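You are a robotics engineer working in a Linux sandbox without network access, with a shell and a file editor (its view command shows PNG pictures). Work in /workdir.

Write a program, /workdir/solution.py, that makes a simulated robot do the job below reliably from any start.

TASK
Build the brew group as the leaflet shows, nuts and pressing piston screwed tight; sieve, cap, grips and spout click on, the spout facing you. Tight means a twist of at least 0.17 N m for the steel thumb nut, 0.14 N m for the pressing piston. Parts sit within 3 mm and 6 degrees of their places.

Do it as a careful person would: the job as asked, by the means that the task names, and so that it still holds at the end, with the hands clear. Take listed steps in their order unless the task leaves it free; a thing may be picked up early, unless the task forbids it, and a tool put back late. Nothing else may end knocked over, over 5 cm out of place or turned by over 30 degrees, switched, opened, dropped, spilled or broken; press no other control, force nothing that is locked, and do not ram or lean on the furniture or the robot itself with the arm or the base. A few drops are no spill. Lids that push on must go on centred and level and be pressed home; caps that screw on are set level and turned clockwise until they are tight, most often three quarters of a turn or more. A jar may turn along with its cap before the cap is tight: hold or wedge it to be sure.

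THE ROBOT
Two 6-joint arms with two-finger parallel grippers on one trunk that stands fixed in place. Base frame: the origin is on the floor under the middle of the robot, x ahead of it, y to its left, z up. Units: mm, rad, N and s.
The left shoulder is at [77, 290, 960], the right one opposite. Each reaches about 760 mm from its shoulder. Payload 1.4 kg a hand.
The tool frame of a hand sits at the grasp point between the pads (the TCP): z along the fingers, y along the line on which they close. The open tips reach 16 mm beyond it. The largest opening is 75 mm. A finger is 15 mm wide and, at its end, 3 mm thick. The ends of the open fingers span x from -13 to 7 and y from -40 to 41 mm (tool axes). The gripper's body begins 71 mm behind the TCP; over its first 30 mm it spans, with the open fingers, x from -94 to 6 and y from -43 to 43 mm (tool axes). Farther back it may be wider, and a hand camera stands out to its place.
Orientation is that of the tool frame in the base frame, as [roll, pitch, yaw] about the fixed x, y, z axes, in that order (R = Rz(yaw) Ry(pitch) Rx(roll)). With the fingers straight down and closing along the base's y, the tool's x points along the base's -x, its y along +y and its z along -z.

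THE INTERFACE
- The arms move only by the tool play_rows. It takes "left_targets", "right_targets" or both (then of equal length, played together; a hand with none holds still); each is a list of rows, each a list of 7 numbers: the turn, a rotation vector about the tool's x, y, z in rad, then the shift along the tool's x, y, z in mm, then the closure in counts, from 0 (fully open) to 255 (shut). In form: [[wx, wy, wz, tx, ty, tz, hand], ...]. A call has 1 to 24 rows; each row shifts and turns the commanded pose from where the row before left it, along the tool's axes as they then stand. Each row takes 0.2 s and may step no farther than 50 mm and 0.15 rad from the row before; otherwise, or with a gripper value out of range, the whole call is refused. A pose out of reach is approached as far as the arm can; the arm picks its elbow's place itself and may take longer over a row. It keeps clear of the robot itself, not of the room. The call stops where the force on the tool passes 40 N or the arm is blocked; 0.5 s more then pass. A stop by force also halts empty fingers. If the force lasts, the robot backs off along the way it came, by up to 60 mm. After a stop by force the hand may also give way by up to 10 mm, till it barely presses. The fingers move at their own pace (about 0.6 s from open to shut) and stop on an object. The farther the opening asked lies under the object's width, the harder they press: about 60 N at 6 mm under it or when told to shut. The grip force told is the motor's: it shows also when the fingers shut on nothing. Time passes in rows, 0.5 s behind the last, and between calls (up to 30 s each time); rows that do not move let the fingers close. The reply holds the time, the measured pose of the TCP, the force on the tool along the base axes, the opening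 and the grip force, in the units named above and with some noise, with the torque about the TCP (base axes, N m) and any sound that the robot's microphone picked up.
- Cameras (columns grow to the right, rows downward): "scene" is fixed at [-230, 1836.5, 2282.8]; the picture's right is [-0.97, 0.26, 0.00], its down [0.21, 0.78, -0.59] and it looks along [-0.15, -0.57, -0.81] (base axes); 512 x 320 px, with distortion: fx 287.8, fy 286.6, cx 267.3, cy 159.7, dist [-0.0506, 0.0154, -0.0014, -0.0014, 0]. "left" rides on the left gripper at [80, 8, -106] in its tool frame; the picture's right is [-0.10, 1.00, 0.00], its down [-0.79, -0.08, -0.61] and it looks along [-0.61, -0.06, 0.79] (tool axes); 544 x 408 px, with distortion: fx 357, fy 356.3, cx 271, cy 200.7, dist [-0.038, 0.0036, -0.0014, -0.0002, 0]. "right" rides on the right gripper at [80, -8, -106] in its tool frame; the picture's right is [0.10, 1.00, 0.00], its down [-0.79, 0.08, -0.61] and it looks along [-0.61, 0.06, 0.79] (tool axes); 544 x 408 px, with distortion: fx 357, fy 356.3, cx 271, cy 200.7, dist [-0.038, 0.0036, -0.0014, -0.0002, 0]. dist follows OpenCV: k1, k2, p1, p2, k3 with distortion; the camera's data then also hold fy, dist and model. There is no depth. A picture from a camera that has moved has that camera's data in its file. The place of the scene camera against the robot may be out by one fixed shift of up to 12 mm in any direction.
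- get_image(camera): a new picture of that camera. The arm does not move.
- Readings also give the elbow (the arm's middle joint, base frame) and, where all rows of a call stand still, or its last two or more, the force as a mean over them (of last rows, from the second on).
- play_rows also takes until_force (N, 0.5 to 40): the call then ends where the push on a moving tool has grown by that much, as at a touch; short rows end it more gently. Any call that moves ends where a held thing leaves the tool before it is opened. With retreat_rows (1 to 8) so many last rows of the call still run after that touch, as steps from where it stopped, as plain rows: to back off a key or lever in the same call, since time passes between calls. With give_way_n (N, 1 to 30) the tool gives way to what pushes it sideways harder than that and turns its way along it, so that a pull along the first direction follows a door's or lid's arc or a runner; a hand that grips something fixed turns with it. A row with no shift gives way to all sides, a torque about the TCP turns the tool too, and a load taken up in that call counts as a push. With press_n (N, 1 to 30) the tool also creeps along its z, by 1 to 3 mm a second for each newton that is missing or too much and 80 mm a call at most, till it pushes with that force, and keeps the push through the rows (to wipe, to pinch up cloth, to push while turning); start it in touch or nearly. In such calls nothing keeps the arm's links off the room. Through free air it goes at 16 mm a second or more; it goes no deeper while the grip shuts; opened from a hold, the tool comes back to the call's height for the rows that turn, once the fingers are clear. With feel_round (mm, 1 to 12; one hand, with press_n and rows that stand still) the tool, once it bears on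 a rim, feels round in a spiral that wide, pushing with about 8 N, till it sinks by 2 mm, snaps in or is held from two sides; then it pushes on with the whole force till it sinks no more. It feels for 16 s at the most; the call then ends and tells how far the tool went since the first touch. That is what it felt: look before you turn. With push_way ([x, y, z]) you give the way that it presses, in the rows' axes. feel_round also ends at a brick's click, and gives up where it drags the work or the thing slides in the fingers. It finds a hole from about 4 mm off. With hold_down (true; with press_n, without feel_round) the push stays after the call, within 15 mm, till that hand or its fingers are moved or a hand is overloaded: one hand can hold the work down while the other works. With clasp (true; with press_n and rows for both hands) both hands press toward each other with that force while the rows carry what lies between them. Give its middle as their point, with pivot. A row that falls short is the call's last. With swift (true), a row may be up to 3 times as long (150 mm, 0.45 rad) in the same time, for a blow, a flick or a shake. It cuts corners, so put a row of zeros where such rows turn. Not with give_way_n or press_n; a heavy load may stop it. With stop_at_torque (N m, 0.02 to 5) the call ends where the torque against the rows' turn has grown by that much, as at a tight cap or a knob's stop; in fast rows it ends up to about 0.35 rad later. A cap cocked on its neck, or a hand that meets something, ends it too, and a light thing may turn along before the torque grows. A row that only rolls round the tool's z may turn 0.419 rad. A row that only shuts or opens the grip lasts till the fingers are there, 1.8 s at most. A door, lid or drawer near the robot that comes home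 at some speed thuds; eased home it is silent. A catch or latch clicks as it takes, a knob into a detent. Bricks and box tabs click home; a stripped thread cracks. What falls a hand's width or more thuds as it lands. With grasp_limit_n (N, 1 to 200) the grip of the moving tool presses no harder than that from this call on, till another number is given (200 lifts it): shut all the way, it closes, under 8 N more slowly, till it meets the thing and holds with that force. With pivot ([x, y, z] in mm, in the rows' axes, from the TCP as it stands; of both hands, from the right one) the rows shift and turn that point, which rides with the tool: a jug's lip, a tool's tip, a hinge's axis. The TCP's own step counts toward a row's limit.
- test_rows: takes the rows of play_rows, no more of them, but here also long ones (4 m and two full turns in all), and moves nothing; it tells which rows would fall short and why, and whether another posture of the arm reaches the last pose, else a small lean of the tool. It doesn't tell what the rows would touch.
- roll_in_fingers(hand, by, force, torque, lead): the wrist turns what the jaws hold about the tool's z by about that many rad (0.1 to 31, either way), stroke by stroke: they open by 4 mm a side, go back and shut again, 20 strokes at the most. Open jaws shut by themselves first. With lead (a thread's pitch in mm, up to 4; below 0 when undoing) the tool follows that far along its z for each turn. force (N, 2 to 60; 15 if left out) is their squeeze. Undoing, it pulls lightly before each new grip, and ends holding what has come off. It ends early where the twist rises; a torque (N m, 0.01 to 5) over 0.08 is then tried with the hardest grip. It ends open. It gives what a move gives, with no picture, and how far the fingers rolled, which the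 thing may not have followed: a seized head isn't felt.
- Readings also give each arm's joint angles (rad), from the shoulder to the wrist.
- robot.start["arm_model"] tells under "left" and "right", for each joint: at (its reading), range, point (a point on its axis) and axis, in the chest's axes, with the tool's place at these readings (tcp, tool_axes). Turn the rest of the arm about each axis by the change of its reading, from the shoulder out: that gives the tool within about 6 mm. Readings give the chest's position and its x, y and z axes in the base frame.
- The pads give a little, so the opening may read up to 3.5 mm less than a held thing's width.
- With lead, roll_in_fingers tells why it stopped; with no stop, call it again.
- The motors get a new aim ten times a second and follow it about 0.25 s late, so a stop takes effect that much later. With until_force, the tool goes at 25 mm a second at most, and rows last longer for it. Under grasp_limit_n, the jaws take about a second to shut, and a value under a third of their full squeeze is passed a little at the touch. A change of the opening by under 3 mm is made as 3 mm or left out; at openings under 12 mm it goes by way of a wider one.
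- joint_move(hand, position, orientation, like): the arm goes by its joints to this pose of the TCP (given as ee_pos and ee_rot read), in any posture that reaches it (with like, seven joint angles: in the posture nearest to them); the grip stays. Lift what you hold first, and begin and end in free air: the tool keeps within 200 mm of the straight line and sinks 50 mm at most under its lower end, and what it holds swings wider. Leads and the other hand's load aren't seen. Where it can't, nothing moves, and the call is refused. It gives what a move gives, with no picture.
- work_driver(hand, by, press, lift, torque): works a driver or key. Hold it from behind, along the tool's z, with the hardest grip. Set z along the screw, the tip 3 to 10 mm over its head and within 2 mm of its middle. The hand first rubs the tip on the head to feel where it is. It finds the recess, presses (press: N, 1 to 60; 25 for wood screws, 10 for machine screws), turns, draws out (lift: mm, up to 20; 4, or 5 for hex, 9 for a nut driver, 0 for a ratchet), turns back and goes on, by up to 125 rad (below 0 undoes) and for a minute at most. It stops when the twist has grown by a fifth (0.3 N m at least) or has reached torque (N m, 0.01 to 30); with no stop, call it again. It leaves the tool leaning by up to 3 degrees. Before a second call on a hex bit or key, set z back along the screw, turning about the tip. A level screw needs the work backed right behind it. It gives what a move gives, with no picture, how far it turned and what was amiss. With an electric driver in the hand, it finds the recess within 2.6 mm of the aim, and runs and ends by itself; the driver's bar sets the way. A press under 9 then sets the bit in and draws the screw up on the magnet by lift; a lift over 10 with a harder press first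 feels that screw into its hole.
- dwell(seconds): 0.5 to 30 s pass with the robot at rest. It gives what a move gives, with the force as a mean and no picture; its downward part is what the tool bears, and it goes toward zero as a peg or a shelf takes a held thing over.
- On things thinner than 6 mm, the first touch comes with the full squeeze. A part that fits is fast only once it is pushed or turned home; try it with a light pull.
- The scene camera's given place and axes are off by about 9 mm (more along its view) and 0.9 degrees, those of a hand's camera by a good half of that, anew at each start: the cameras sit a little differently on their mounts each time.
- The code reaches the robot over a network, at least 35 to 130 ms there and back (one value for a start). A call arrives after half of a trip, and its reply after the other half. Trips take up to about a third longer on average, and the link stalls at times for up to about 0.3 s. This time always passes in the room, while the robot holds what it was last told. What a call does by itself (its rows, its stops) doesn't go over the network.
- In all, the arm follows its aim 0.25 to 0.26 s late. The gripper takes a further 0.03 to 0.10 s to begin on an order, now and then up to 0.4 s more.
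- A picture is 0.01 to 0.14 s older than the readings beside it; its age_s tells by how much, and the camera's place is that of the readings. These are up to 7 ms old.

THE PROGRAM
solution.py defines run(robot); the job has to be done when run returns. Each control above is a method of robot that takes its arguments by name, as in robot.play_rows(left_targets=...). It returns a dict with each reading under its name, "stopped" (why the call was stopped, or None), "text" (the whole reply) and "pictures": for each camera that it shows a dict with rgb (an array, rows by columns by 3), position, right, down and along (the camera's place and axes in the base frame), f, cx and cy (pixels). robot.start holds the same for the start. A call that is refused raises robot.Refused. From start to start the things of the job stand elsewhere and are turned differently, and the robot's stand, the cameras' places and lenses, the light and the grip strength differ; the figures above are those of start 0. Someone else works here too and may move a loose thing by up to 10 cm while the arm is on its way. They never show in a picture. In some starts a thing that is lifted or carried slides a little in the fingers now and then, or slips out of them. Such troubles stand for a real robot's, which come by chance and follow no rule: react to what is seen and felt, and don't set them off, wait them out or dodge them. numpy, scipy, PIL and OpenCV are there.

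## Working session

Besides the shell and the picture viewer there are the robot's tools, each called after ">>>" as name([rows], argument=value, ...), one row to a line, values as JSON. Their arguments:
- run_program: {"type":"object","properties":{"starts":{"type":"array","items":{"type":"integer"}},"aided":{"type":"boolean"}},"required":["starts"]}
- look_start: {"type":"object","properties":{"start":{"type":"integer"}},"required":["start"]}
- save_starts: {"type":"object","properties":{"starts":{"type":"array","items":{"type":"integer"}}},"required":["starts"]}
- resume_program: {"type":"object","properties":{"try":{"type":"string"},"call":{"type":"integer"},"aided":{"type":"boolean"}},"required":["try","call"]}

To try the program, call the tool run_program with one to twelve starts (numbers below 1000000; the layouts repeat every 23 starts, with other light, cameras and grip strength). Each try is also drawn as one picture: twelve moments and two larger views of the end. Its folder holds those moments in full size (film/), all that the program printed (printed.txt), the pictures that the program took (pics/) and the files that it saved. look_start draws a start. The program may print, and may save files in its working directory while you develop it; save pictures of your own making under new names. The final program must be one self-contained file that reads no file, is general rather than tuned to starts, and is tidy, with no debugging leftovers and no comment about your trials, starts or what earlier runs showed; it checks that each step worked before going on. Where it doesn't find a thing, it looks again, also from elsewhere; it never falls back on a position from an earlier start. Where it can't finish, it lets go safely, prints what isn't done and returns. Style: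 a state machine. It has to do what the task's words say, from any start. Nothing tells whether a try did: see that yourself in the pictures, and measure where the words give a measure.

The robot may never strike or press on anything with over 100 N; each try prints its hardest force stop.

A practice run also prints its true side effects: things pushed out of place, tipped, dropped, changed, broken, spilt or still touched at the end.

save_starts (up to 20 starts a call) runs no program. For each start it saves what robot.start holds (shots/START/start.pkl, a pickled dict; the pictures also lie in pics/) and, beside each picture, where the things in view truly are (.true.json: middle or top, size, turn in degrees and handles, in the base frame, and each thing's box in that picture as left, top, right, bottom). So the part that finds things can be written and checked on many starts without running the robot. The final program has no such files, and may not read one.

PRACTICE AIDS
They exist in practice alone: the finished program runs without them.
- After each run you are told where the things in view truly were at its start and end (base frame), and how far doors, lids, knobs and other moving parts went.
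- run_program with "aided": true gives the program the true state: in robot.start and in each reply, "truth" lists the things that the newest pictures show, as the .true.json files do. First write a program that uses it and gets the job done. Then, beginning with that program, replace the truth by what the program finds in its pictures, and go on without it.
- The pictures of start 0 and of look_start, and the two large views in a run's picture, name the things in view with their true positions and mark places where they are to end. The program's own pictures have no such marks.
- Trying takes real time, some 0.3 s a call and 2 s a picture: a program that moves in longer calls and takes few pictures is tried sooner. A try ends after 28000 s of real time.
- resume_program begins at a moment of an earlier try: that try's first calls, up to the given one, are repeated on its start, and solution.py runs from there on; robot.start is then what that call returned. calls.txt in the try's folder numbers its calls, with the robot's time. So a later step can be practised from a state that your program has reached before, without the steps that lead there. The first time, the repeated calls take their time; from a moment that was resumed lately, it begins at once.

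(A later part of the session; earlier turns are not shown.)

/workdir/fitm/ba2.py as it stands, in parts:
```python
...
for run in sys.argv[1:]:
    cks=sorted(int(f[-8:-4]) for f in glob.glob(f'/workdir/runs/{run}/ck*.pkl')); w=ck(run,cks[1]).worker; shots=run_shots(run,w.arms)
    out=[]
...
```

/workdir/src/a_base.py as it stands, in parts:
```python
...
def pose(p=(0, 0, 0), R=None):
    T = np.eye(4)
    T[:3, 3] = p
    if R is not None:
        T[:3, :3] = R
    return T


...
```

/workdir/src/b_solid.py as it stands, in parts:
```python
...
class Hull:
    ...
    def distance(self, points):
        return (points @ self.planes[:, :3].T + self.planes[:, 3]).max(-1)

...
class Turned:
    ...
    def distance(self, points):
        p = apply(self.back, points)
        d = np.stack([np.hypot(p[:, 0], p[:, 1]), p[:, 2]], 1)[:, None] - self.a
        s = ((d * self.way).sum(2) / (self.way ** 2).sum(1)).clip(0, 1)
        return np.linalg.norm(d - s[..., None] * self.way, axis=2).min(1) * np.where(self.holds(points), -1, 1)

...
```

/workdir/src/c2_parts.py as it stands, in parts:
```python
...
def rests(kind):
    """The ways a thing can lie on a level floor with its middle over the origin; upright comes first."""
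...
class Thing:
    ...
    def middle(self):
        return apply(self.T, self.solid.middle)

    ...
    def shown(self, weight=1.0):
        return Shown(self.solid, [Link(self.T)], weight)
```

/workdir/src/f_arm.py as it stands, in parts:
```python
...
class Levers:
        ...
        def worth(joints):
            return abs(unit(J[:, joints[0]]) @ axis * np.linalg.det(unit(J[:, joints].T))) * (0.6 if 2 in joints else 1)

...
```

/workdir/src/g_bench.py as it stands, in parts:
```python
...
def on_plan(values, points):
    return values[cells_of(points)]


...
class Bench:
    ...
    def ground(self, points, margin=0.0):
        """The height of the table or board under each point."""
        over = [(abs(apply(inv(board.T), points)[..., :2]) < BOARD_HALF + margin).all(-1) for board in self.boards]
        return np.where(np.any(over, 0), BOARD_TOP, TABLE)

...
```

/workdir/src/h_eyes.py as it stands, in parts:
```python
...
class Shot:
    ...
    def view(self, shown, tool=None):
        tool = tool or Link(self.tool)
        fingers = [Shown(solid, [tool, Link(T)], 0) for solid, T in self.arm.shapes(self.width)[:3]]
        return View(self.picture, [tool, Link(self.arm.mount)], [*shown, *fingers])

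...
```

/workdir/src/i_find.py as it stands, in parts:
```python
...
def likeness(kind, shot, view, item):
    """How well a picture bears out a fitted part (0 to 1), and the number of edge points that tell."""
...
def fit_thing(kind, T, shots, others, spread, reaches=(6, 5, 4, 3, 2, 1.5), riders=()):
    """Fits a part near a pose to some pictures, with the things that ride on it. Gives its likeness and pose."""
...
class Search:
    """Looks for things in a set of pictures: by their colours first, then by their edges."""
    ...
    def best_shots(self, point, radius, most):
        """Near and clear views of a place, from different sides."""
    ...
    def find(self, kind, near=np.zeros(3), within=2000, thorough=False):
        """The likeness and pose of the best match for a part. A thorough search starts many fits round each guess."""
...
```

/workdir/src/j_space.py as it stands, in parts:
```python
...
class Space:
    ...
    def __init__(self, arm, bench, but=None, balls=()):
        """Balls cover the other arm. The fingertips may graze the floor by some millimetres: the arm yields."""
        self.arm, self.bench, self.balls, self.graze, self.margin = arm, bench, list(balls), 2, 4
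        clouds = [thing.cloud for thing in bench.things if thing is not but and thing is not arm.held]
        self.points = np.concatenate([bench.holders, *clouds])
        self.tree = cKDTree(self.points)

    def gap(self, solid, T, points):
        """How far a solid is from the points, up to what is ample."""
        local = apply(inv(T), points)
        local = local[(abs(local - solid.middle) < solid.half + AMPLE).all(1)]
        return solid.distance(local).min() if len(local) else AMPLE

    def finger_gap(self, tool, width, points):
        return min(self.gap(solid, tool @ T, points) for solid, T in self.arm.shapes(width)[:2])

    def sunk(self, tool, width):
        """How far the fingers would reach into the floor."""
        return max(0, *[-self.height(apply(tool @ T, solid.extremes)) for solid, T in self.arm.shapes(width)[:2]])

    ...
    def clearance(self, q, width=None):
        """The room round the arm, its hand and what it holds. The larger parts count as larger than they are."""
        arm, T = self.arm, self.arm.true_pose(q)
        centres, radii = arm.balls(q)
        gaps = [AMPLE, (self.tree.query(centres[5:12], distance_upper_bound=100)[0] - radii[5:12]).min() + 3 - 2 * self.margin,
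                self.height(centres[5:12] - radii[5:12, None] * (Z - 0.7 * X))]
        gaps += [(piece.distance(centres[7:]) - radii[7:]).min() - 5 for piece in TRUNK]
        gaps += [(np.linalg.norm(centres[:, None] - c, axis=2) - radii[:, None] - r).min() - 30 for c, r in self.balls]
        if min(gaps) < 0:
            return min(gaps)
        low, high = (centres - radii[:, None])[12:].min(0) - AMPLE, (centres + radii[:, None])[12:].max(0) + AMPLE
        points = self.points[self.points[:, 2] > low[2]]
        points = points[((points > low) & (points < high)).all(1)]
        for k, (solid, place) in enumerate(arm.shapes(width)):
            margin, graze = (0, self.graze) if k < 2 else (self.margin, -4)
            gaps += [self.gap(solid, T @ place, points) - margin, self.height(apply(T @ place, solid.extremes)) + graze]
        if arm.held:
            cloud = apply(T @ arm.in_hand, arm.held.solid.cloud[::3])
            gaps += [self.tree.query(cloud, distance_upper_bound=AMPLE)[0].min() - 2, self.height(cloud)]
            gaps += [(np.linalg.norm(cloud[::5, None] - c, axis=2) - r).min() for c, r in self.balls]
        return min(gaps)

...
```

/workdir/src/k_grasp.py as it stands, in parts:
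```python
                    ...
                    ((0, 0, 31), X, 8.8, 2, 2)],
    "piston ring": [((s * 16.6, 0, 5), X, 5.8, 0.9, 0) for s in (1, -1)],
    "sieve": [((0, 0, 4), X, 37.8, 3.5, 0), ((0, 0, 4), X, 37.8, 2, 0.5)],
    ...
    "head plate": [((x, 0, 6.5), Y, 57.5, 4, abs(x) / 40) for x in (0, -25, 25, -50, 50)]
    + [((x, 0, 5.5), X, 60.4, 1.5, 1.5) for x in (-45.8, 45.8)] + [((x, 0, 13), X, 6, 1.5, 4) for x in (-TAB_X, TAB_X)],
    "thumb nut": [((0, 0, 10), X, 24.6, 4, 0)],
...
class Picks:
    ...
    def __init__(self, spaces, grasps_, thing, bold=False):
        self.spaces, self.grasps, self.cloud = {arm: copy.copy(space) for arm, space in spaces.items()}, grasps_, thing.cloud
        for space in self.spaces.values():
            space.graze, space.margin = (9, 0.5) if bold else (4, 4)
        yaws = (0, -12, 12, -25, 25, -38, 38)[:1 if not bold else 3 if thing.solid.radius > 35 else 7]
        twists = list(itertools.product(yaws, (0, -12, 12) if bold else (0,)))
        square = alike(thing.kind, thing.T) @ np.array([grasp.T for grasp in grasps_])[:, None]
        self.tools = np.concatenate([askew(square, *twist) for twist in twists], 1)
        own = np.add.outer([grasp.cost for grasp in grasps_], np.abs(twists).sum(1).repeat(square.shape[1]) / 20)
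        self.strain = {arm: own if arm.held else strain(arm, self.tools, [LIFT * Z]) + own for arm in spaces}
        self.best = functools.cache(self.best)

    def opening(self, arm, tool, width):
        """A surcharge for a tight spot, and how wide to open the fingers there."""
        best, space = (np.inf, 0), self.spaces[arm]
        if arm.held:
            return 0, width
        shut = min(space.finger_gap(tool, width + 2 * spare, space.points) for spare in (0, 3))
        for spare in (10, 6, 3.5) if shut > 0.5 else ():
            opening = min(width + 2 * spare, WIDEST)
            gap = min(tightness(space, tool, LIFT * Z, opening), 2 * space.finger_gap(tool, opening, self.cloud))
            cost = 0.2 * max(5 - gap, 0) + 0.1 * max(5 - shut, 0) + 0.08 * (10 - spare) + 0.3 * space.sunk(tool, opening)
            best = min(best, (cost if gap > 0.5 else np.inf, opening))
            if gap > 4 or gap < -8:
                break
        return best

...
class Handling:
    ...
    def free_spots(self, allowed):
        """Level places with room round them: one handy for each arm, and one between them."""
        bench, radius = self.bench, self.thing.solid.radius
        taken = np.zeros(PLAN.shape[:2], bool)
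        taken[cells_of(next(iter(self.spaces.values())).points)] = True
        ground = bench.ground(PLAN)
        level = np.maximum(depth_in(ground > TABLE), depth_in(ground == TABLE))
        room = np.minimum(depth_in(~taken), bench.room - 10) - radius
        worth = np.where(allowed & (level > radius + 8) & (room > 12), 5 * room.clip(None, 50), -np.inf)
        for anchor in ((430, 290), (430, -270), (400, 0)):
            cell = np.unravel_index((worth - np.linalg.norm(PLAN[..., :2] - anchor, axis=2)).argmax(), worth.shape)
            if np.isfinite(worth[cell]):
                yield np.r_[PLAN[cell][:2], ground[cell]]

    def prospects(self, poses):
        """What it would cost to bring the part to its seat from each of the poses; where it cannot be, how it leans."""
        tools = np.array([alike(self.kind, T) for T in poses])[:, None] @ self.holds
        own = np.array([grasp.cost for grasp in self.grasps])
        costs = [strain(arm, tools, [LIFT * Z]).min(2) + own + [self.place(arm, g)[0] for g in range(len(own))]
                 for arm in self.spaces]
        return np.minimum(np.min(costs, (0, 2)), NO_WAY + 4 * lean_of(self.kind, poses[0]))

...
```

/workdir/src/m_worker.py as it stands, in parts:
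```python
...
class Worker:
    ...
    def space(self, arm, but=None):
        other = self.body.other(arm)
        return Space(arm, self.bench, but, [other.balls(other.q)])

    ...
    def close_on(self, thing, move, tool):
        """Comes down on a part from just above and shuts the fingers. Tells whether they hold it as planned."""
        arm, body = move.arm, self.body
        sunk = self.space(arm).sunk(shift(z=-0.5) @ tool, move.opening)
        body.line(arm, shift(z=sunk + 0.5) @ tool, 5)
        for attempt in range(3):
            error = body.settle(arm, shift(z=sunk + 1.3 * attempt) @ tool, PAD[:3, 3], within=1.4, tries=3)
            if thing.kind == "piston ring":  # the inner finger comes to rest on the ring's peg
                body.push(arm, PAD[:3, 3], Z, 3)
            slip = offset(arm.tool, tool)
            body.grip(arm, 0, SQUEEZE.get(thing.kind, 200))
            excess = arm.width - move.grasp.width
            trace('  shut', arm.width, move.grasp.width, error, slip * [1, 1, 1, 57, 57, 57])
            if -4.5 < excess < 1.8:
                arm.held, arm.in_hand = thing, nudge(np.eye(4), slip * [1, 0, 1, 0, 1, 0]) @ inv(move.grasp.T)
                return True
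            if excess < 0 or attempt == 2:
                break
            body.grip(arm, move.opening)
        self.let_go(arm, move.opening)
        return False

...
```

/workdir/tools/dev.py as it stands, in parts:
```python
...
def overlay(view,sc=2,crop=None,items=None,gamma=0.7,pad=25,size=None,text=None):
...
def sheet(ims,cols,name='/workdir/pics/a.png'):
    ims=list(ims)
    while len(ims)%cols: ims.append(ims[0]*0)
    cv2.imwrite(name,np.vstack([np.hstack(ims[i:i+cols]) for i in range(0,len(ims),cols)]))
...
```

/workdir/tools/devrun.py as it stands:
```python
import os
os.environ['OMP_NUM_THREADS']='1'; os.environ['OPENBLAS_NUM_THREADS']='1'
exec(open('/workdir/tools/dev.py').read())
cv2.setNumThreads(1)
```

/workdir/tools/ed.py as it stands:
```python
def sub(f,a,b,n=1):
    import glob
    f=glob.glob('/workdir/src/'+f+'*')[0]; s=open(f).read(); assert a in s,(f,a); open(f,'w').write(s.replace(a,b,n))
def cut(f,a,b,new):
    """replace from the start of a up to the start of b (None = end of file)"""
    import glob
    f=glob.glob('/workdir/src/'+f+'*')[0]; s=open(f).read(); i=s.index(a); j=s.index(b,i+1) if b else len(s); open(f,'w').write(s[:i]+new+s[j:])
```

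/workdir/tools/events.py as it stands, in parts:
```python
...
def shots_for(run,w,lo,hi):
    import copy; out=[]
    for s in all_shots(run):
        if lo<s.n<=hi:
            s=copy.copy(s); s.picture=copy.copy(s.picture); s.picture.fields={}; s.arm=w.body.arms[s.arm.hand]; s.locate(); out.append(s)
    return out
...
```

```bash
cd /workdir; cat > /tmp/e.py <<'E'
exec(open('/workdir/tools/ed.py').read())
sub('k_','''[((x, 0, 5.5), X, 60.4, 1.5, 1.5) for x in (-45.8, 45.8)] + [((x, 0, 13), X, 6, 1.5, 4) for x in (-TAB_X, TAB_X)],''',
'''[((s * 45.8, 0, 5.5), X, 60.4, 1.5, 1.8) for s in (1, -1)] + [((s * 45, 0, 7), X, 62, 2, 3) for s in (1, -1)],''')
sub('m_','-4.5 < excess','-5.5 < excess')
sub('k_','space.graze, space.margin = (9, 0.5) if bold else (4, 4)','space.graze, space.margin, space.give = (9, 1.5, 3) if bold else (4, 4, 0)')
sub('k_','for spare in (10, 6, 3.5) if shut','for spare in (10, 6, 3.5) + (14,) * bool(space.give) if shut')
sub('k_','2 * space.finger_gap(tool, opening, self.cloud))','2 * space.finger_gap(tool, opening, self.cloud) - space.give)')
sub('k_','cost = 0.2 * max(5 - gap, 0) + 0.1 * max(5 - shut, 0) + 0.08 * (10 - spare) + 0.3 * space.sunk(tool, opening)',
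 'cost = 0.05 * max(5 + space.give - gap, 0) ** 2 + 0.1 * max(5 - shut, 0) + 0.08 * abs(10 - spare)\n            cost += 0.3 * space.sunk(tool, opening)')
sub('k_','if gap > 4 or gap < -8:','if gap > 4 + space.give or gap < -8:')
sub('j_','''"""Balls cover the other arm. The fingertips may graze the floor by some millimetres: the arm yields."""
        self.arm, self.bench, self.balls, self.graze, self.margin = arm, bench, list(balls), 2, 4
''','''"""Balls cover the other arm."""
        self.arm, self.bench, self.balls = arm, bench, list(balls)
        self.graze, self.give = 2, 0  # how far the fingertips may reach into the floor, and the hand into things: the arm yields
        self.margin = 4  # how much larger than it is the gripper's body counts
''')
sub('j_','return solid.distance(local).min() if','return solid.distance(local).min() + self.give if')
sub('j_',' The larger parts count as larger than they are.','')
cut('k_','''        for anchor in ((430, 290)''','    def prospects','''        for anchor in ((430, 290), (430, -270), (400, 0), (360, 330), (360, -300)):
            cell = np.unravel_index((worth - np.linalg.norm(PLAN[..., :2] - anchor, axis=2)).argmax(), worth.shape)
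            if np.isfinite(worth[cell]):
                yield np.r_[PLAN[cell][:2], ground[cell]]
            worth[np.linalg.norm(PLAN - PLAN[cell], axis=2) < 60] = -np.inf

''')
sub('k_','one handy for each arm, and one between them','some handy for each arm, and one between them')
E
python3 /tmp/e.py; python3 fitm/fail.py 13:pin | cut -c1-600 & python3 fitm/plan2.py 11 13; wait
```

```text
13:pin  [676. 347. 747.] reach 18 ok 0 [(-7, 0.9, 'l', 13.9, 33, {'f+:side f68': -6, 'f+:lockin45': 3, 'f-:floor': 2, 'f-:side f68': 0, 'f-:lockin45': 4, 'palm:side f68': -7, 'cam:side f68': -2, 'wrist': 0}, [-11.1, -10.1, -1.9]), (-7, 1.1, 'l', 13.9, 38, {'f+:side f68': -2, 'f+:lockin45': 4, 'f-:floor': -3, 'f-:lockin45': 3, 'palm:side f68': -1, 'palm:side f07': -2, 'cam:side f68': -7, 'wrist': -7}, [-6.7, -7.4, 2.4])]
13:pin bold [676. 347. 747.] reach 669 ok 1 [(-1, 4.0, 'l', 13.9, 38, {'f+:floor': 0, 'f+:side f68': -1, 'f+:lockin45': 1, 'f-:side f68': 6, 'f-:lockin45': -1, 'palm:side f68': -1, 'cam:side f68': 0}, [0.0, 1.0, 9.5]), (-2, 3.0, 'l', 13.9, 33, {'f+:floor': -2, 'f+:side f68': -2, 'f+:lockin45': 3, 'f-:lockin45': 0, 'cam:side f68': 5}, [1.1, 0.8, 0.8])]
11 cw ejector [445. 244.] L1 0.1l p1/0 w30+20 >L0 2s
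11 cw grip [410. -37.] L26 0.9l p36/10 w14+20 >L0 2s
11 cw grip [641. -26.] L0 4.0r p40/30 w14+7 >L0 5s
11 cw plunger [477. -45.] L0 0.2l p20/20 w12+20 >L0 2s
11 locking [414, 323] L90: 3.1l p6/6 w14+20>L90 1.6l p42/48 w14+20 10s
11 head pl [698, -185] L15: 7.9r p46/40 w62+13>L0 0.8l p30/30 w58+18 5s
13 cw head pl [ 634. -100.] L7 NONE >L7 2s
13 cw cap [338. -89.] L0 0.1r p0/0 w24+20 >L0 1s
13 locking [676, 347] L90: 9.3l p33/20 w14+7>L90 1.3r p42/48 w14+20 12s
13 head pl [634, -100] L7: 3.0r p37/40 w60+15 0s
13 grip [649, -238] L0: 2.1r p30/20 w14+12>L0 1.0r p10/10 w30+20 5s
```

```bash
cd /workdir; for r in 028_start10 028_start12 028_start19 025_start16 028_start11 028_start13 028_start17 028_start18 028_start15 028_start6 028_start14; do awk -v r=$r '/== choose/{exit} /found/{n=$1; s=$0; sub(/.*found /,"",s); split(s,a,"["); m=split(a[1],b," "); if (b[m]+0<0.42) print r,n,s}' runs/$r/out.txt | sed 's/ true yaw [-0-9.]*//; s/\.0//g'; done | cut -c1-130; sed -n '/^def run_shots/,$p' tools/dev.py
```

```text
028_start10 66 thumb nut 0.35 [634, -286, 752] yaw -2 lean 66 off [102.6, -60.6, -3.2] tilt 0
028_start10 66 cap NONE
028_start12 71 pressing piston 0.24 [519, -367, 778] yaw -3 lean 0 off [4.7, -3.2, 0] tilt 0
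028_start19 71 pressing piston 0.41 [543, -347, 778] yaw -2 lean 0 off [0.4, -2.2, -0.3] tilt 0
028_start19 71 thumb nut 0.23 [546, -256, 759] yaw -10 lean 46 off [1, -3, 3.9] tilt 0
028_start19 71 cap 0.29 [380, -291, 750] yaw -30 lean 126 off [4.1, 2.9, -2.4] tilt 85
025_start16 69 thumb nut 0.23 [531, -183, 759] yaw -50 lean 46 off [-0.7, -0.6, 3.9] tilt 0
028_start11 68 pressing piston 0.39 [562, -281, 778] yaw -5 lean 0 off [3.1, -0.4, -0.2] tilt 0
def run_shots(run,arms):
    """all hand pictures of a from-scratch run as Shots (with .n = call number)"""
    calls=[int(l.split()[0]) for l in open(f'/workdir/runs/{run}/calls.txt') if 'get_image' in l]
    files=[f for f in sorted(glob.glob(f'/workdir/runs/{run}/pics/*_[lr]*.png'),key=lambda f:int(f.split('/')[-1].split('_')[0])) if '/000_' not in f]
    st=pickle.load(open('/workdir/shots/0/start.pkl','rb')); A={h:Arm(h,st) for h in HANDS}; L=motion(run); k=0; shots=[]
    for n,f in zip(calls[-len(files):],files):
        while k<len(L) and L[k][0]<n:
            _,h,q0,a0,aims,q1=L[k][:6]; a=A[h]; a.q=q0; s=SIDE[h]
            a.note({h+'_joint angles':[-s*q1[0],q1[1],0,q1[2],q1[3],s*q1[4]+np.pi/2,s*q1[5]],h+'_ee_pos':forward(h,q1)[:3,3],h+'_gripper_width':L[k][10] if len(L[k])>10 else 14},list(aims)); k+=1
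        h=f.split('_')[-1][:-4]; d=json.load(open(f[:-3]+'json')); d['rgb']=cv2.imread(f)[...,::-1]
        s=Shot(Picture(d),A[h]); s.q,s.slack,s.aim=A[h].q,A[h].slack,A[h].aim; s.arm=arms[HANDS.index(h)]; s.n=n; s.locate(); shots.append(s)
    return shots
def offline_worker(run):
    """a Worker whose survey() gives the recorded survey pictures of a run"""
    class R: start=pickle.load(open('/workdir/shots/0/start.pkl','rb'))
    w=Worker(R); shots=run_shots(run,w.arms)[:18]; w.survey=lambda: shots; w.body.rest=w.body.follow=lambda *a,**k: None
    return w,shots
```

```bash
cd /workdir; cat > /tmp/v1.py <<'E'
exec(open('/workdir/tools/events.py').read())
VERBOSE=2; ims=[]
for run,n,kind,c in [('028_start10',66,'thumb nut',(531.4,-225.4,755.2)),('028_start12',71,'pressing piston',(514.3,-363.8,778)),('028_start19',71,'thumb nut',(545,-253,755.1)),('025_start16',69,'thumb nut',(531.7,-182.4,755.1))]:
    w=ck(run,n).worker; S=shots_for(run,w,0,n); c=np.array(c)
    others=[t for t in w.bench.things if np.linalg.norm(t.middle-c)>15]; se=Search(w.bench,S,others)
    T=pose(c-SOLIDS[kind].middle); sh=se.best_shots(c,SOLIDS[kind].radius,4); sc,T2=fit_thing(kind,T,sh,others,LYING_FLAT,(3,2,1.5)); print(run,kind,'truth fit',round(sc,2),(T2-T)[:3,3].round(1))
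    t0=time.time(); sc,T3=se.find(kind); print('  find',round(sc,2),(Thing(kind,T3).middle-c).round(1),time.time()-t0)
    it=Thing(kind,T2).shown(); ims+=[overlay(s.view([it]),crop=it,pad=25,size=300,text='%.2f'%likeness(kind,s,s.view([it]),it)[0]) for s in sh]
sheet(ims,4)
E
python3 /tmp/v1.py | cut -c1-220; grep "found cap" runs/028_start10/out.txt; cat /tmp/drop.txt
```

```text
028_start10 thumb nut truth fit 0.48 [1.  0.6 0. ]
   0       thumb nut [532.0, -224.0, 748.0] 4 [(0.15, 46), (0.15, 46), (0.48, 0), (0.1, 90), (0.06, 90)]
   0       thumb nut [740.0, -324.0, 740.0] 1 [(0.16, 46), (0.19, 90), (0.17, 90), (0.04, 46), (0.05, 0)]
   0       thumb nut [648.0, -184.0, 740.0] 3 []
   0       thumb nut [748.0, 128.0, 740.0] 4 [(0.06, 46), (0.12, 90), (0.16, 46)]
   0       thumb nut [640.0, -264.0, 748.0] 2 []
   0       thumb nut [556.0, -224.0, 748.0] 4 [(0.06, 46), (0.16, 0), (0.02, 46), (0.02, 90)]
   0       thumb nut [640.0, -384.0, 740.0] 4 []
  find 0.48 [0.8 0.6 0.2] 1.8694090843200684
028_start12 pressing piston truth fit 0.12 [0.9 1.6 0. ]
   0       pressing piston [768.0, 280.0, 740.0] 3 [(0.08, 0), (0.06, 81), (0.06, 81), (0.05, 107), (0.04, 107), (-0.03, 180)]
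   0       pressing piston [520.0, -368.0, 748.0] 4 [(0.4, 0), (0.06, 180), (0.06, 81), (0.03, 81), (0.05, 107), (0.07, 107)]
   0       pressing piston [744.0, -476.0, 740.0] 4 [(0.03, 0), (-0.06, 180)]
   0       pressing piston [712.0, 228.0, 740.0] 0 []
   0       pressing piston [696.0, -480.0, 740.0] 3 [(0.05, 0), (-0.04, 180)]
   0       pressing piston [756.0, -176.0, 740.0] 4 [(0.02, 81), (0.07, 107), (0.01, 81), (0.01, 107), (0.09, 0)]
   0       pressing piston [700.0, 184.0, 740.0] 1 [(0.1, 0), (0.03, 180)]
   0       pressing piston [768.0, 280.0, 740.0] 3 [(0.08, 0), (0.04, 81), (0.07, 81), (0.08, 107), (0.09, 107), (-0.03, 180), (0.1, 0), (0.04, 81), (0.07, 81), (0.06, 107), (0.09, 107), (-0.02, 180)]
   0       pressing piston [520.0, -368.0, 748.0] 4 [(0.4, 0), (0.07, 180), (0.06, 81), (0.05, 81), (0.04, 107), (0.06, 107), (0.4, 0), (0.07, 180), (0.05, 81), (0.07, 81), (0.05, 107), (0.07, 107)]
   0       pressing piston [744.0, -476.0, 740.0] 4 [(0.03, 0), (-0.07, 180), (0.03, 0), (-0.06, 180), (0.04, 0), (-0.06, 180), (0.04, 0), (-0.07, 180), (0.03, 0), (-0.05, 180), (0.04, 0), (-0.06, 180)]
  find 0.4 [ 3.3 -2.9 -0.2] 8.410001516342163
028_start19 thumb nut truth fit 0.61 [ 1.1 -1.5 -0. ]
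   0       thumb nut [724.0, -72.0, 740.0] 2 []
   0       thumb nut [548.0, -256.0, 748.0] 4 [(0.13, 46), (0.09, 46), (0.63, 0), (0.22, 90), (0.08, 90)]
  find 0.63 [ 1.1 -1.7  0.3] 1.247377872467041
025_start16 thumb nut truth fit 0.45 [ 2.   0.2 -0. ]
   0       thumb nut [536.0, -184.0, 748.0] 4 [(0.16, 46), (0.08, 46), (0.09, 90), (0.54, 0), (0.18, 90)]
   0       thumb nut [764.0, 220.0, 740.0] 3 [(0.02, 90), (0.05, 46), (0.03, 46), (-0.03, 90), (0.11, 0)]
   0       thumb nut [384.0, 380.0, 748.0] 0 []
   0       thumb nut [740.0, 212.0, 740.0] 4 [(0.1, 46), (0.18, 90), (0.16, 46)]
   0       thumb nut [552.0, 548.0, 740.0] 4 []
   0       thumb nut [540.0, -160.0, 748.0] 4 [(0.13, 0), (0.09, 46), (0.07, 46), (0.08, 90), (0.08, 90)]
  find 0.54 [ 1.8 -0.2  0.4] 4.274703741073608
  42   found cap 0.74 [377.0, -230.0, 760.0] yaw 9 lean 0 off [0.7, 0.3, -0.1] true yaw 80.0 tilt 0
  66   found cap NONE
ejector piston [-0.  0.  1.] 0001
ejector piston [ 0.  0. -1.] 2112
ejector piston [ 0.1  0.9 -0.4] 1111
ejector piston [-0.9  0.   0.4] 1000
ejector piston [0.9 0.5 0. ] 1001
locking pin [-0.  0.  1.] 0000
locking pin [-0.7  0.8  0. ] 1000
locking pin [ 0.  0. -1.] 1111
```

View /workdir/pics/a.png

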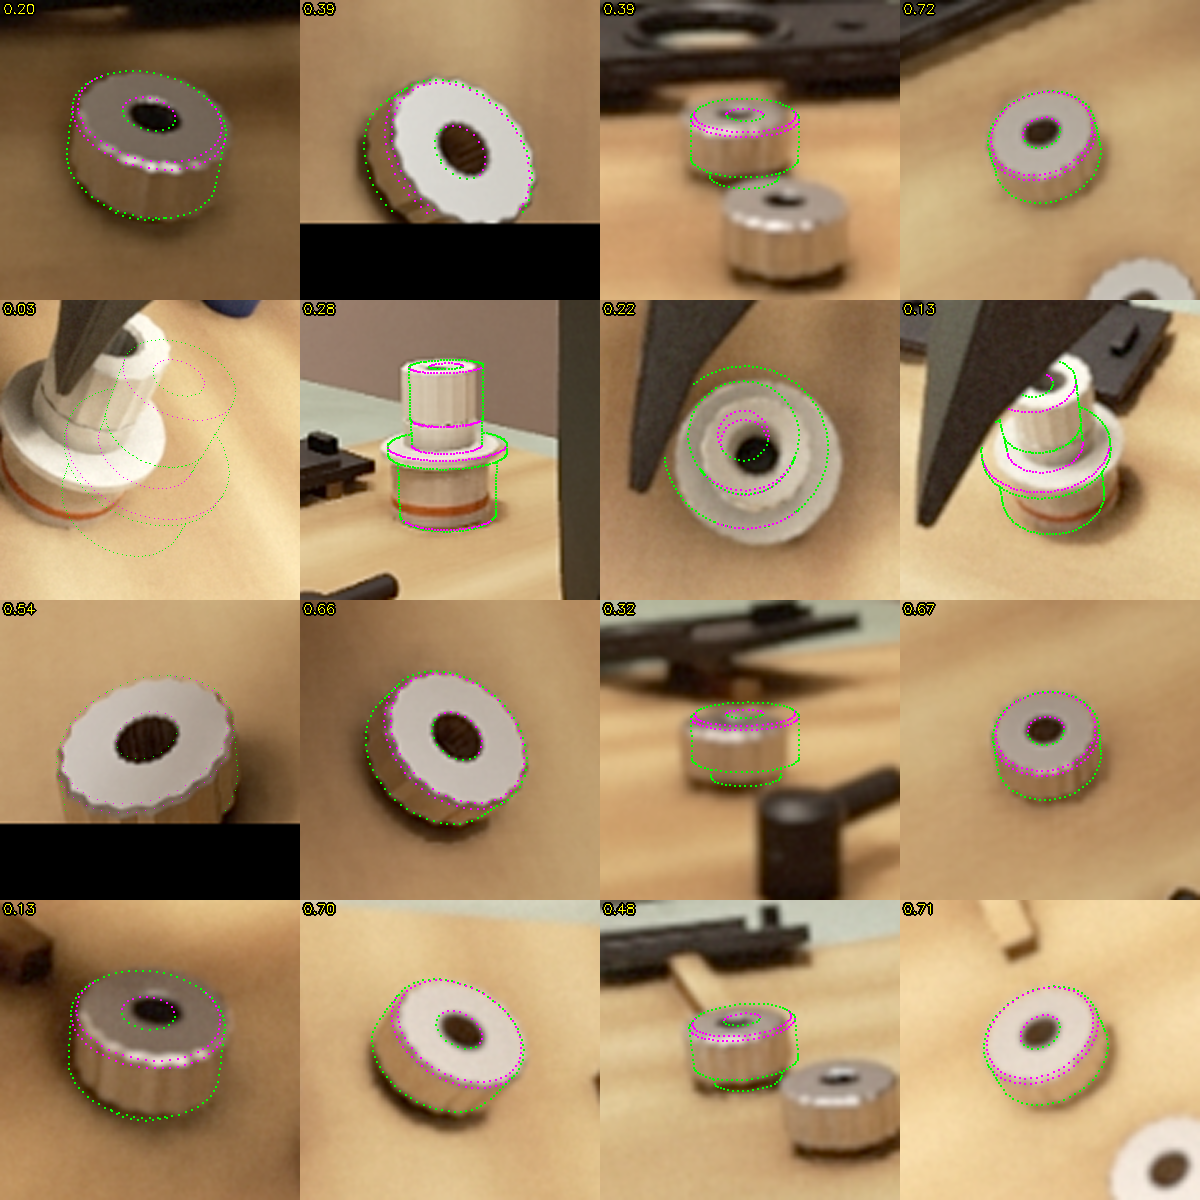

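```bash
cd /workdir; grep "found pressing" runs/028_start12/out.txt runs/028_start11/out.txt runs/028_start19/out.txt| cut -c10-150; cat > /tmp/v1.py <<'E'
exec(open('/workdir/tools/events.py').read())
VERBOSE=2; ims=[]
for run,n,kind,c in [('028_start10',66,'cap',(377,-230,760)),('028_start12',71,'pressing piston',(517.3,-366.8,778))]:
    w=ck(run,n).worker; S=shots_for(run,w,0,n); c=np.array(c)
    others=[t for t in w.bench.things if np.linalg.norm(t.middle-c)>15]; se=Search(w.bench,S,others); print(on_plan(w.bench.foreign,c),[(t.kind,t.middle.round()) for t in w.bench.things if np.linalg.norm(t.middle-c)<60])
    it=Thing(kind,pose(c-SOLIDS[kind].middle)).shown()
    sh=[s for s in S if s.at(c[None],s.free)[0]]; print([(s.n,s.arm.hand[0],int(np.linalg.norm(s.camera[:3,3]-c))) for s in sh])
    ims+=[overlay(s.view([it]),crop=it,pad=40,size=220,text=str(s.n)) for s in sh[-6:]]
sheet(ims,6)
E
python3 /tmp/v1.py | cut -c1-320
```

```text
start12/out.txt:  42   found pressing piston 0.58 [519.0, -365.0, 778.0] yaw -4 lean 0 off [1.1, -1.4, -0.2] true yaw -9.0 tilt 0
start12/out.txt:  71   found pressing piston 0.24 [519.0, -367.0, 778.0] yaw -3 lean 0 off [4.7, -3.2, 0.0] true yaw -7.0 tilt 0
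start12/out.txt: 850   found pressing piston 0.61 [516.0, -394.0, 778.0] yaw 5 lean 0 off [1.8, -1.6, -0.2] true yaw -2.0 tilt 0
start12/out.txt: 854   found pressing piston 0.54 [517.0, -394.0, 778.0] yaw -7 lean 0 off [2.8, -2.4, -0.2] true yaw -2.0 tilt 0
start11/out.txt:  42   found pressing piston 0.55 [561.0, -282.0, 778.0] yaw 3 lean 0 off [2.4, -1.4, -0.1] true yaw -44.0 tilt 0
start11/out.txt:  68   found pressing piston 0.39 [562.0, -281.0, 778.0] yaw -5 lean 0 off [3.1, -0.4, -0.2] true yaw -44.0 tilt 0
start19/out.txt:  42   found pressing piston 0.58 [543.0, -347.0, 778.0] yaw 8 lean 0 off [0.1, -2.1, -0.2] true yaw -121.0 tilt 0
start19/out.txt:  71   found pressing piston 0.41 [543.0, -347.0, 778.0] yaw -2 lean 0 off [0.4, -2.2, -0.3] true yaw -121.0 tilt 0
False [('grip', array([ 376., -286.,  755.]))]
[(10, 'l', 904), (16, 'l', 697), (18, 'l', 695), (22, 'l', 436), (25, 'r', 420), (27, 'r', 385), (35, 'r', 315), (37, 'r', 300), (46, 'l', 739), (52, 'l', 191), (56, 'r', 207), (58, 'r', 190)]
False []
[(8, 'l', 985), (10, 'l', 1041), (16, 'l', 829), (18, 'l', 843), (20, 'l', 618), (22, 'l', 558), (25, 'r', 380), (27, 'r', 344), (29, 'r', 287), (33, 'r', 352), (55, 'l', 365), (61, 'r', 314), (64, 'r', 193)]
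```

View /workdir/pics/a.png

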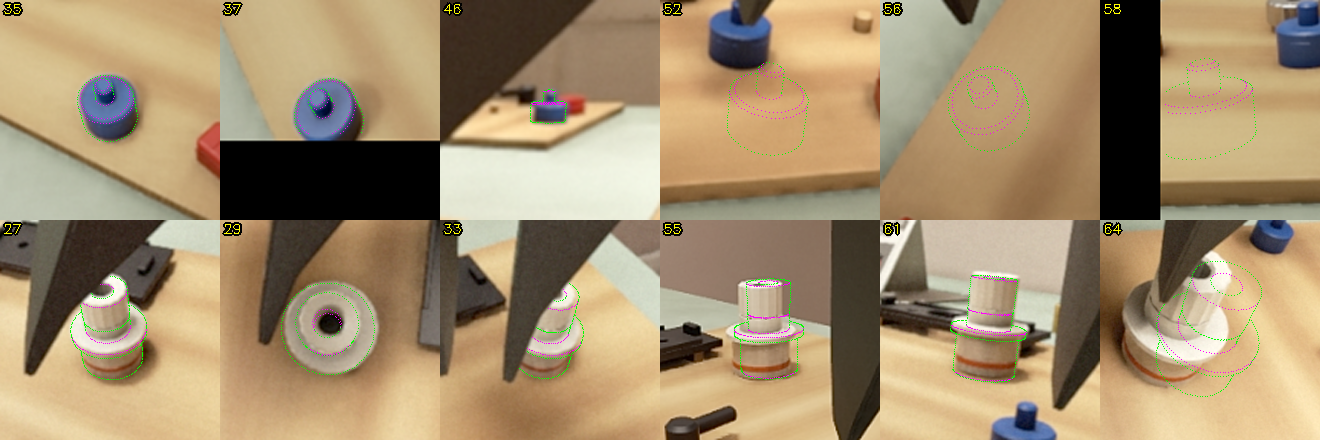

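```bash
cd /workdir; grep -n "found piston ring\|== " runs/028_start13/out.txt | tail -14 | cut -c1-120; cat > /tmp/v1.py <<'E'
exec(open('/workdir/tools/events.py').read())
VERBOSE=2; ims=[]
for run,n0,lo,n,kind,c in [('028_start19',71,0,71,'cap',(376,-294,752)),('028_start13',None,-45,None,'piston ring',(586,-82,759))]:
    if n is None: n=max(int(f[-8:-4]) for f in glob.glob(f'/workdir/runs/{run}/ck*.pkl')); n0=n; lo+=n
    w=ck(run,n0).worker; S=shots_for(run,w,lo,n); c=np.array(c)
    others=[t for t in w.bench.things if np.linalg.norm(t.middle-c)>15 and t.kind!=kind]; se=Search(w.bench,S,others)
    sc,T=se.find(kind,c,60); print(len(S),sc,[r[2,:3].round(2) for r in rests(kind)])
    it=Thing(kind,T if T is not None else pose(c)).shown()
    ims+=[overlay(s.view([it]),crop=it,pad=30,size=260,text=str(s.n)) for s in se.best_shots(c,15,4)]
sheet(ims,4)
E
python3 /tmp/v1.py | cut -c1-220; cat /tmp/drop.txt | tail -n +9
```

```text
168: 247 == recover piston ring cpu 121 wall 1254 pics 55 t 605 rss 344
170: 253 == choose piston ring cpu 121 wall 1264 pics 56 t 614 rss 344
171: 253 == fetch piston ring cpu 121 wall 1264 pics 56 t 614 rss 344
172: 257   found piston ring NONE
173: 260   found piston ring NONE
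174: 262   found piston ring NONE
175: 265   found piston ring NONE
176: 265 == search piston ring cpu 122 wall 1298 pics 61 t 641 rss 344
185: 302   found piston ring 0.27 [384.0, 368.0, 758.0] yaw 1 lean 0 off [-201.6, 450.1, -1.0] true yaw 125.0 tilt 90
193: 302 == choose piston ring cpu 145 wall 1417 pics 79 t 702 rss 344
194: 302 == search piston ring cpu 145 wall 1417 pics 79 t 702 rss 344
203: 340   found piston ring 0.27 [385.0, 369.0, 758.0] yaw 1 lean 1 off [-201.2, 451.4, -1.2] true yaw 125.0 tilt 90
211: 340 == choose piston ring cpu 188 wall 1577 pics 97 t 783 rss 345
212: 340 == search piston ring cpu 188 wall 1577 pics 97 t 783 rss 345
   0       cap [380.0, -292.0, 740.0] 4 [(0.25, 0), (0.12, 90), (0.17, 90), (0.18, 132), (0.21, 132), (0.18, 180)]
   0       cap [376.0, -264.0, 740.0] 4 [(0.07, 0), (0.02, 90), (-0.02, 90), (-0.03, 132), (-0.04, 132)]
   0       cap [380.0, -320.0, 740.0] 4 [(0.06, 90), (-0.05, 132), (-0.05, 132), (0.06, 90), (0.03, 180)]
   0       cap [352.0, -296.0, 740.0] 4 [(0.06, 90), (0.1, 90), (0.07, 132), (0.06, 132), (-0.12, 180)]
   0       cap [380.0, -292.0, 740.0] 4 [(0.24, 0), (0.17, 90), (0.26, 90), (0.18, 132), (0.23, 132), (0.18, 180), (0.24, 0), (0.12, 90), (0.26, 90), (0.19, 132), (0.22, 132), (0.17, 180)]
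   0       cap [376.0, -264.0, 740.0] 4 [(0.07, 0), (0.02, 90), (-0.02, 90), (0.06, 132), (-0.02, 132), (0.07, 0), (0.04, 90), (-0.02, 90), (0.03, 132), (-0.04, 132), (0.07, 0), (-0.01, 90)]
   0       cap [380.0, -320.0, 740.0] 4 [(-0.02, 90), (-0.04, 132), (-0.05, 132), (0.06, 90), (0.04, 180), (0.02, 90), (-0.05, 132), (-0.05, 132), (0.02, 90), (0.06, 180), (0.06, 90), (-0.05, 132)]
28 0.25843693749928226 [array([-0.,  0.,  1.]), array([-0.7 , -0.72,  0.  ]), array([-0.61, -0.42, -0.67]), array([ 0.,  0., -1.])]
22 0.0 [array([-0.,  0.,  1.]), array([0.93, 0.36, 0.  ])]
piston ring [-0.  0.  1.] 0000
piston ring [0.9 0.4 0. ] 1111
sieve [-0.  0.  1.] 0000
sieve [ 0.  0. -1.] XXXX
    14 sieve [352, 116] L180: 27.0l p0/10 w38+20>L180 26.7l p0/10 w38+20>L180 26.7l p0/10 w38+20>L180 26.7l p0/10 w38+20>L180 26.7l p0/10 w38+20>L180 43s FAIL
sieve [0.9 0.3 0. ] 1111
cylinder [-0.  0.  1.] 0100
cylinder [ 0.  0. -1.] XXXX
    6 cylinde [447, 379] L180: 26.9l p10/10 w47+20>L180 26.9l p10/10 w47+20>L180 26.9l p10/10 w47+20>L180 26.9l p10/10 w47+20>L180 26.9l p10/10 w47+20>L180 15s FAIL
cylinder [ 0.4 -0.9  0.1] XXXX
    14 cylinde [507, 187] L86: NONE 1s FAIL
cylinder [0.4 0.9 0.1] XXXX
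    8 cylinde [470, 295] L86: NONE 1s FAIL
cylinder [ 0.  -1.   0.1] XXXX
    14 cylinde [522, 245] L86: NONE 1s FAIL
cylinder [ 0.7 -0.2 -0.6] X111
    17 cylinde [462, 338] L130: NONE 2s FAIL
cylinder [ 0.7  0.2 -0.6] 1X1X
    0 cylinde [388, 172] L130: NONE 2s FAIL
spring [-0.  0.  1.] 0000
spring [-0.3  1.   0. ] 0101
side frame [-0.  0.  1.] 0000
side frame [1. 0. 0.] 1111
side frame [ 0. -1.  0.] X0XX
    18 side fr [610, 357] L90: NONE 1s FAIL
head plate [-0.  0.  1.] 0000
```

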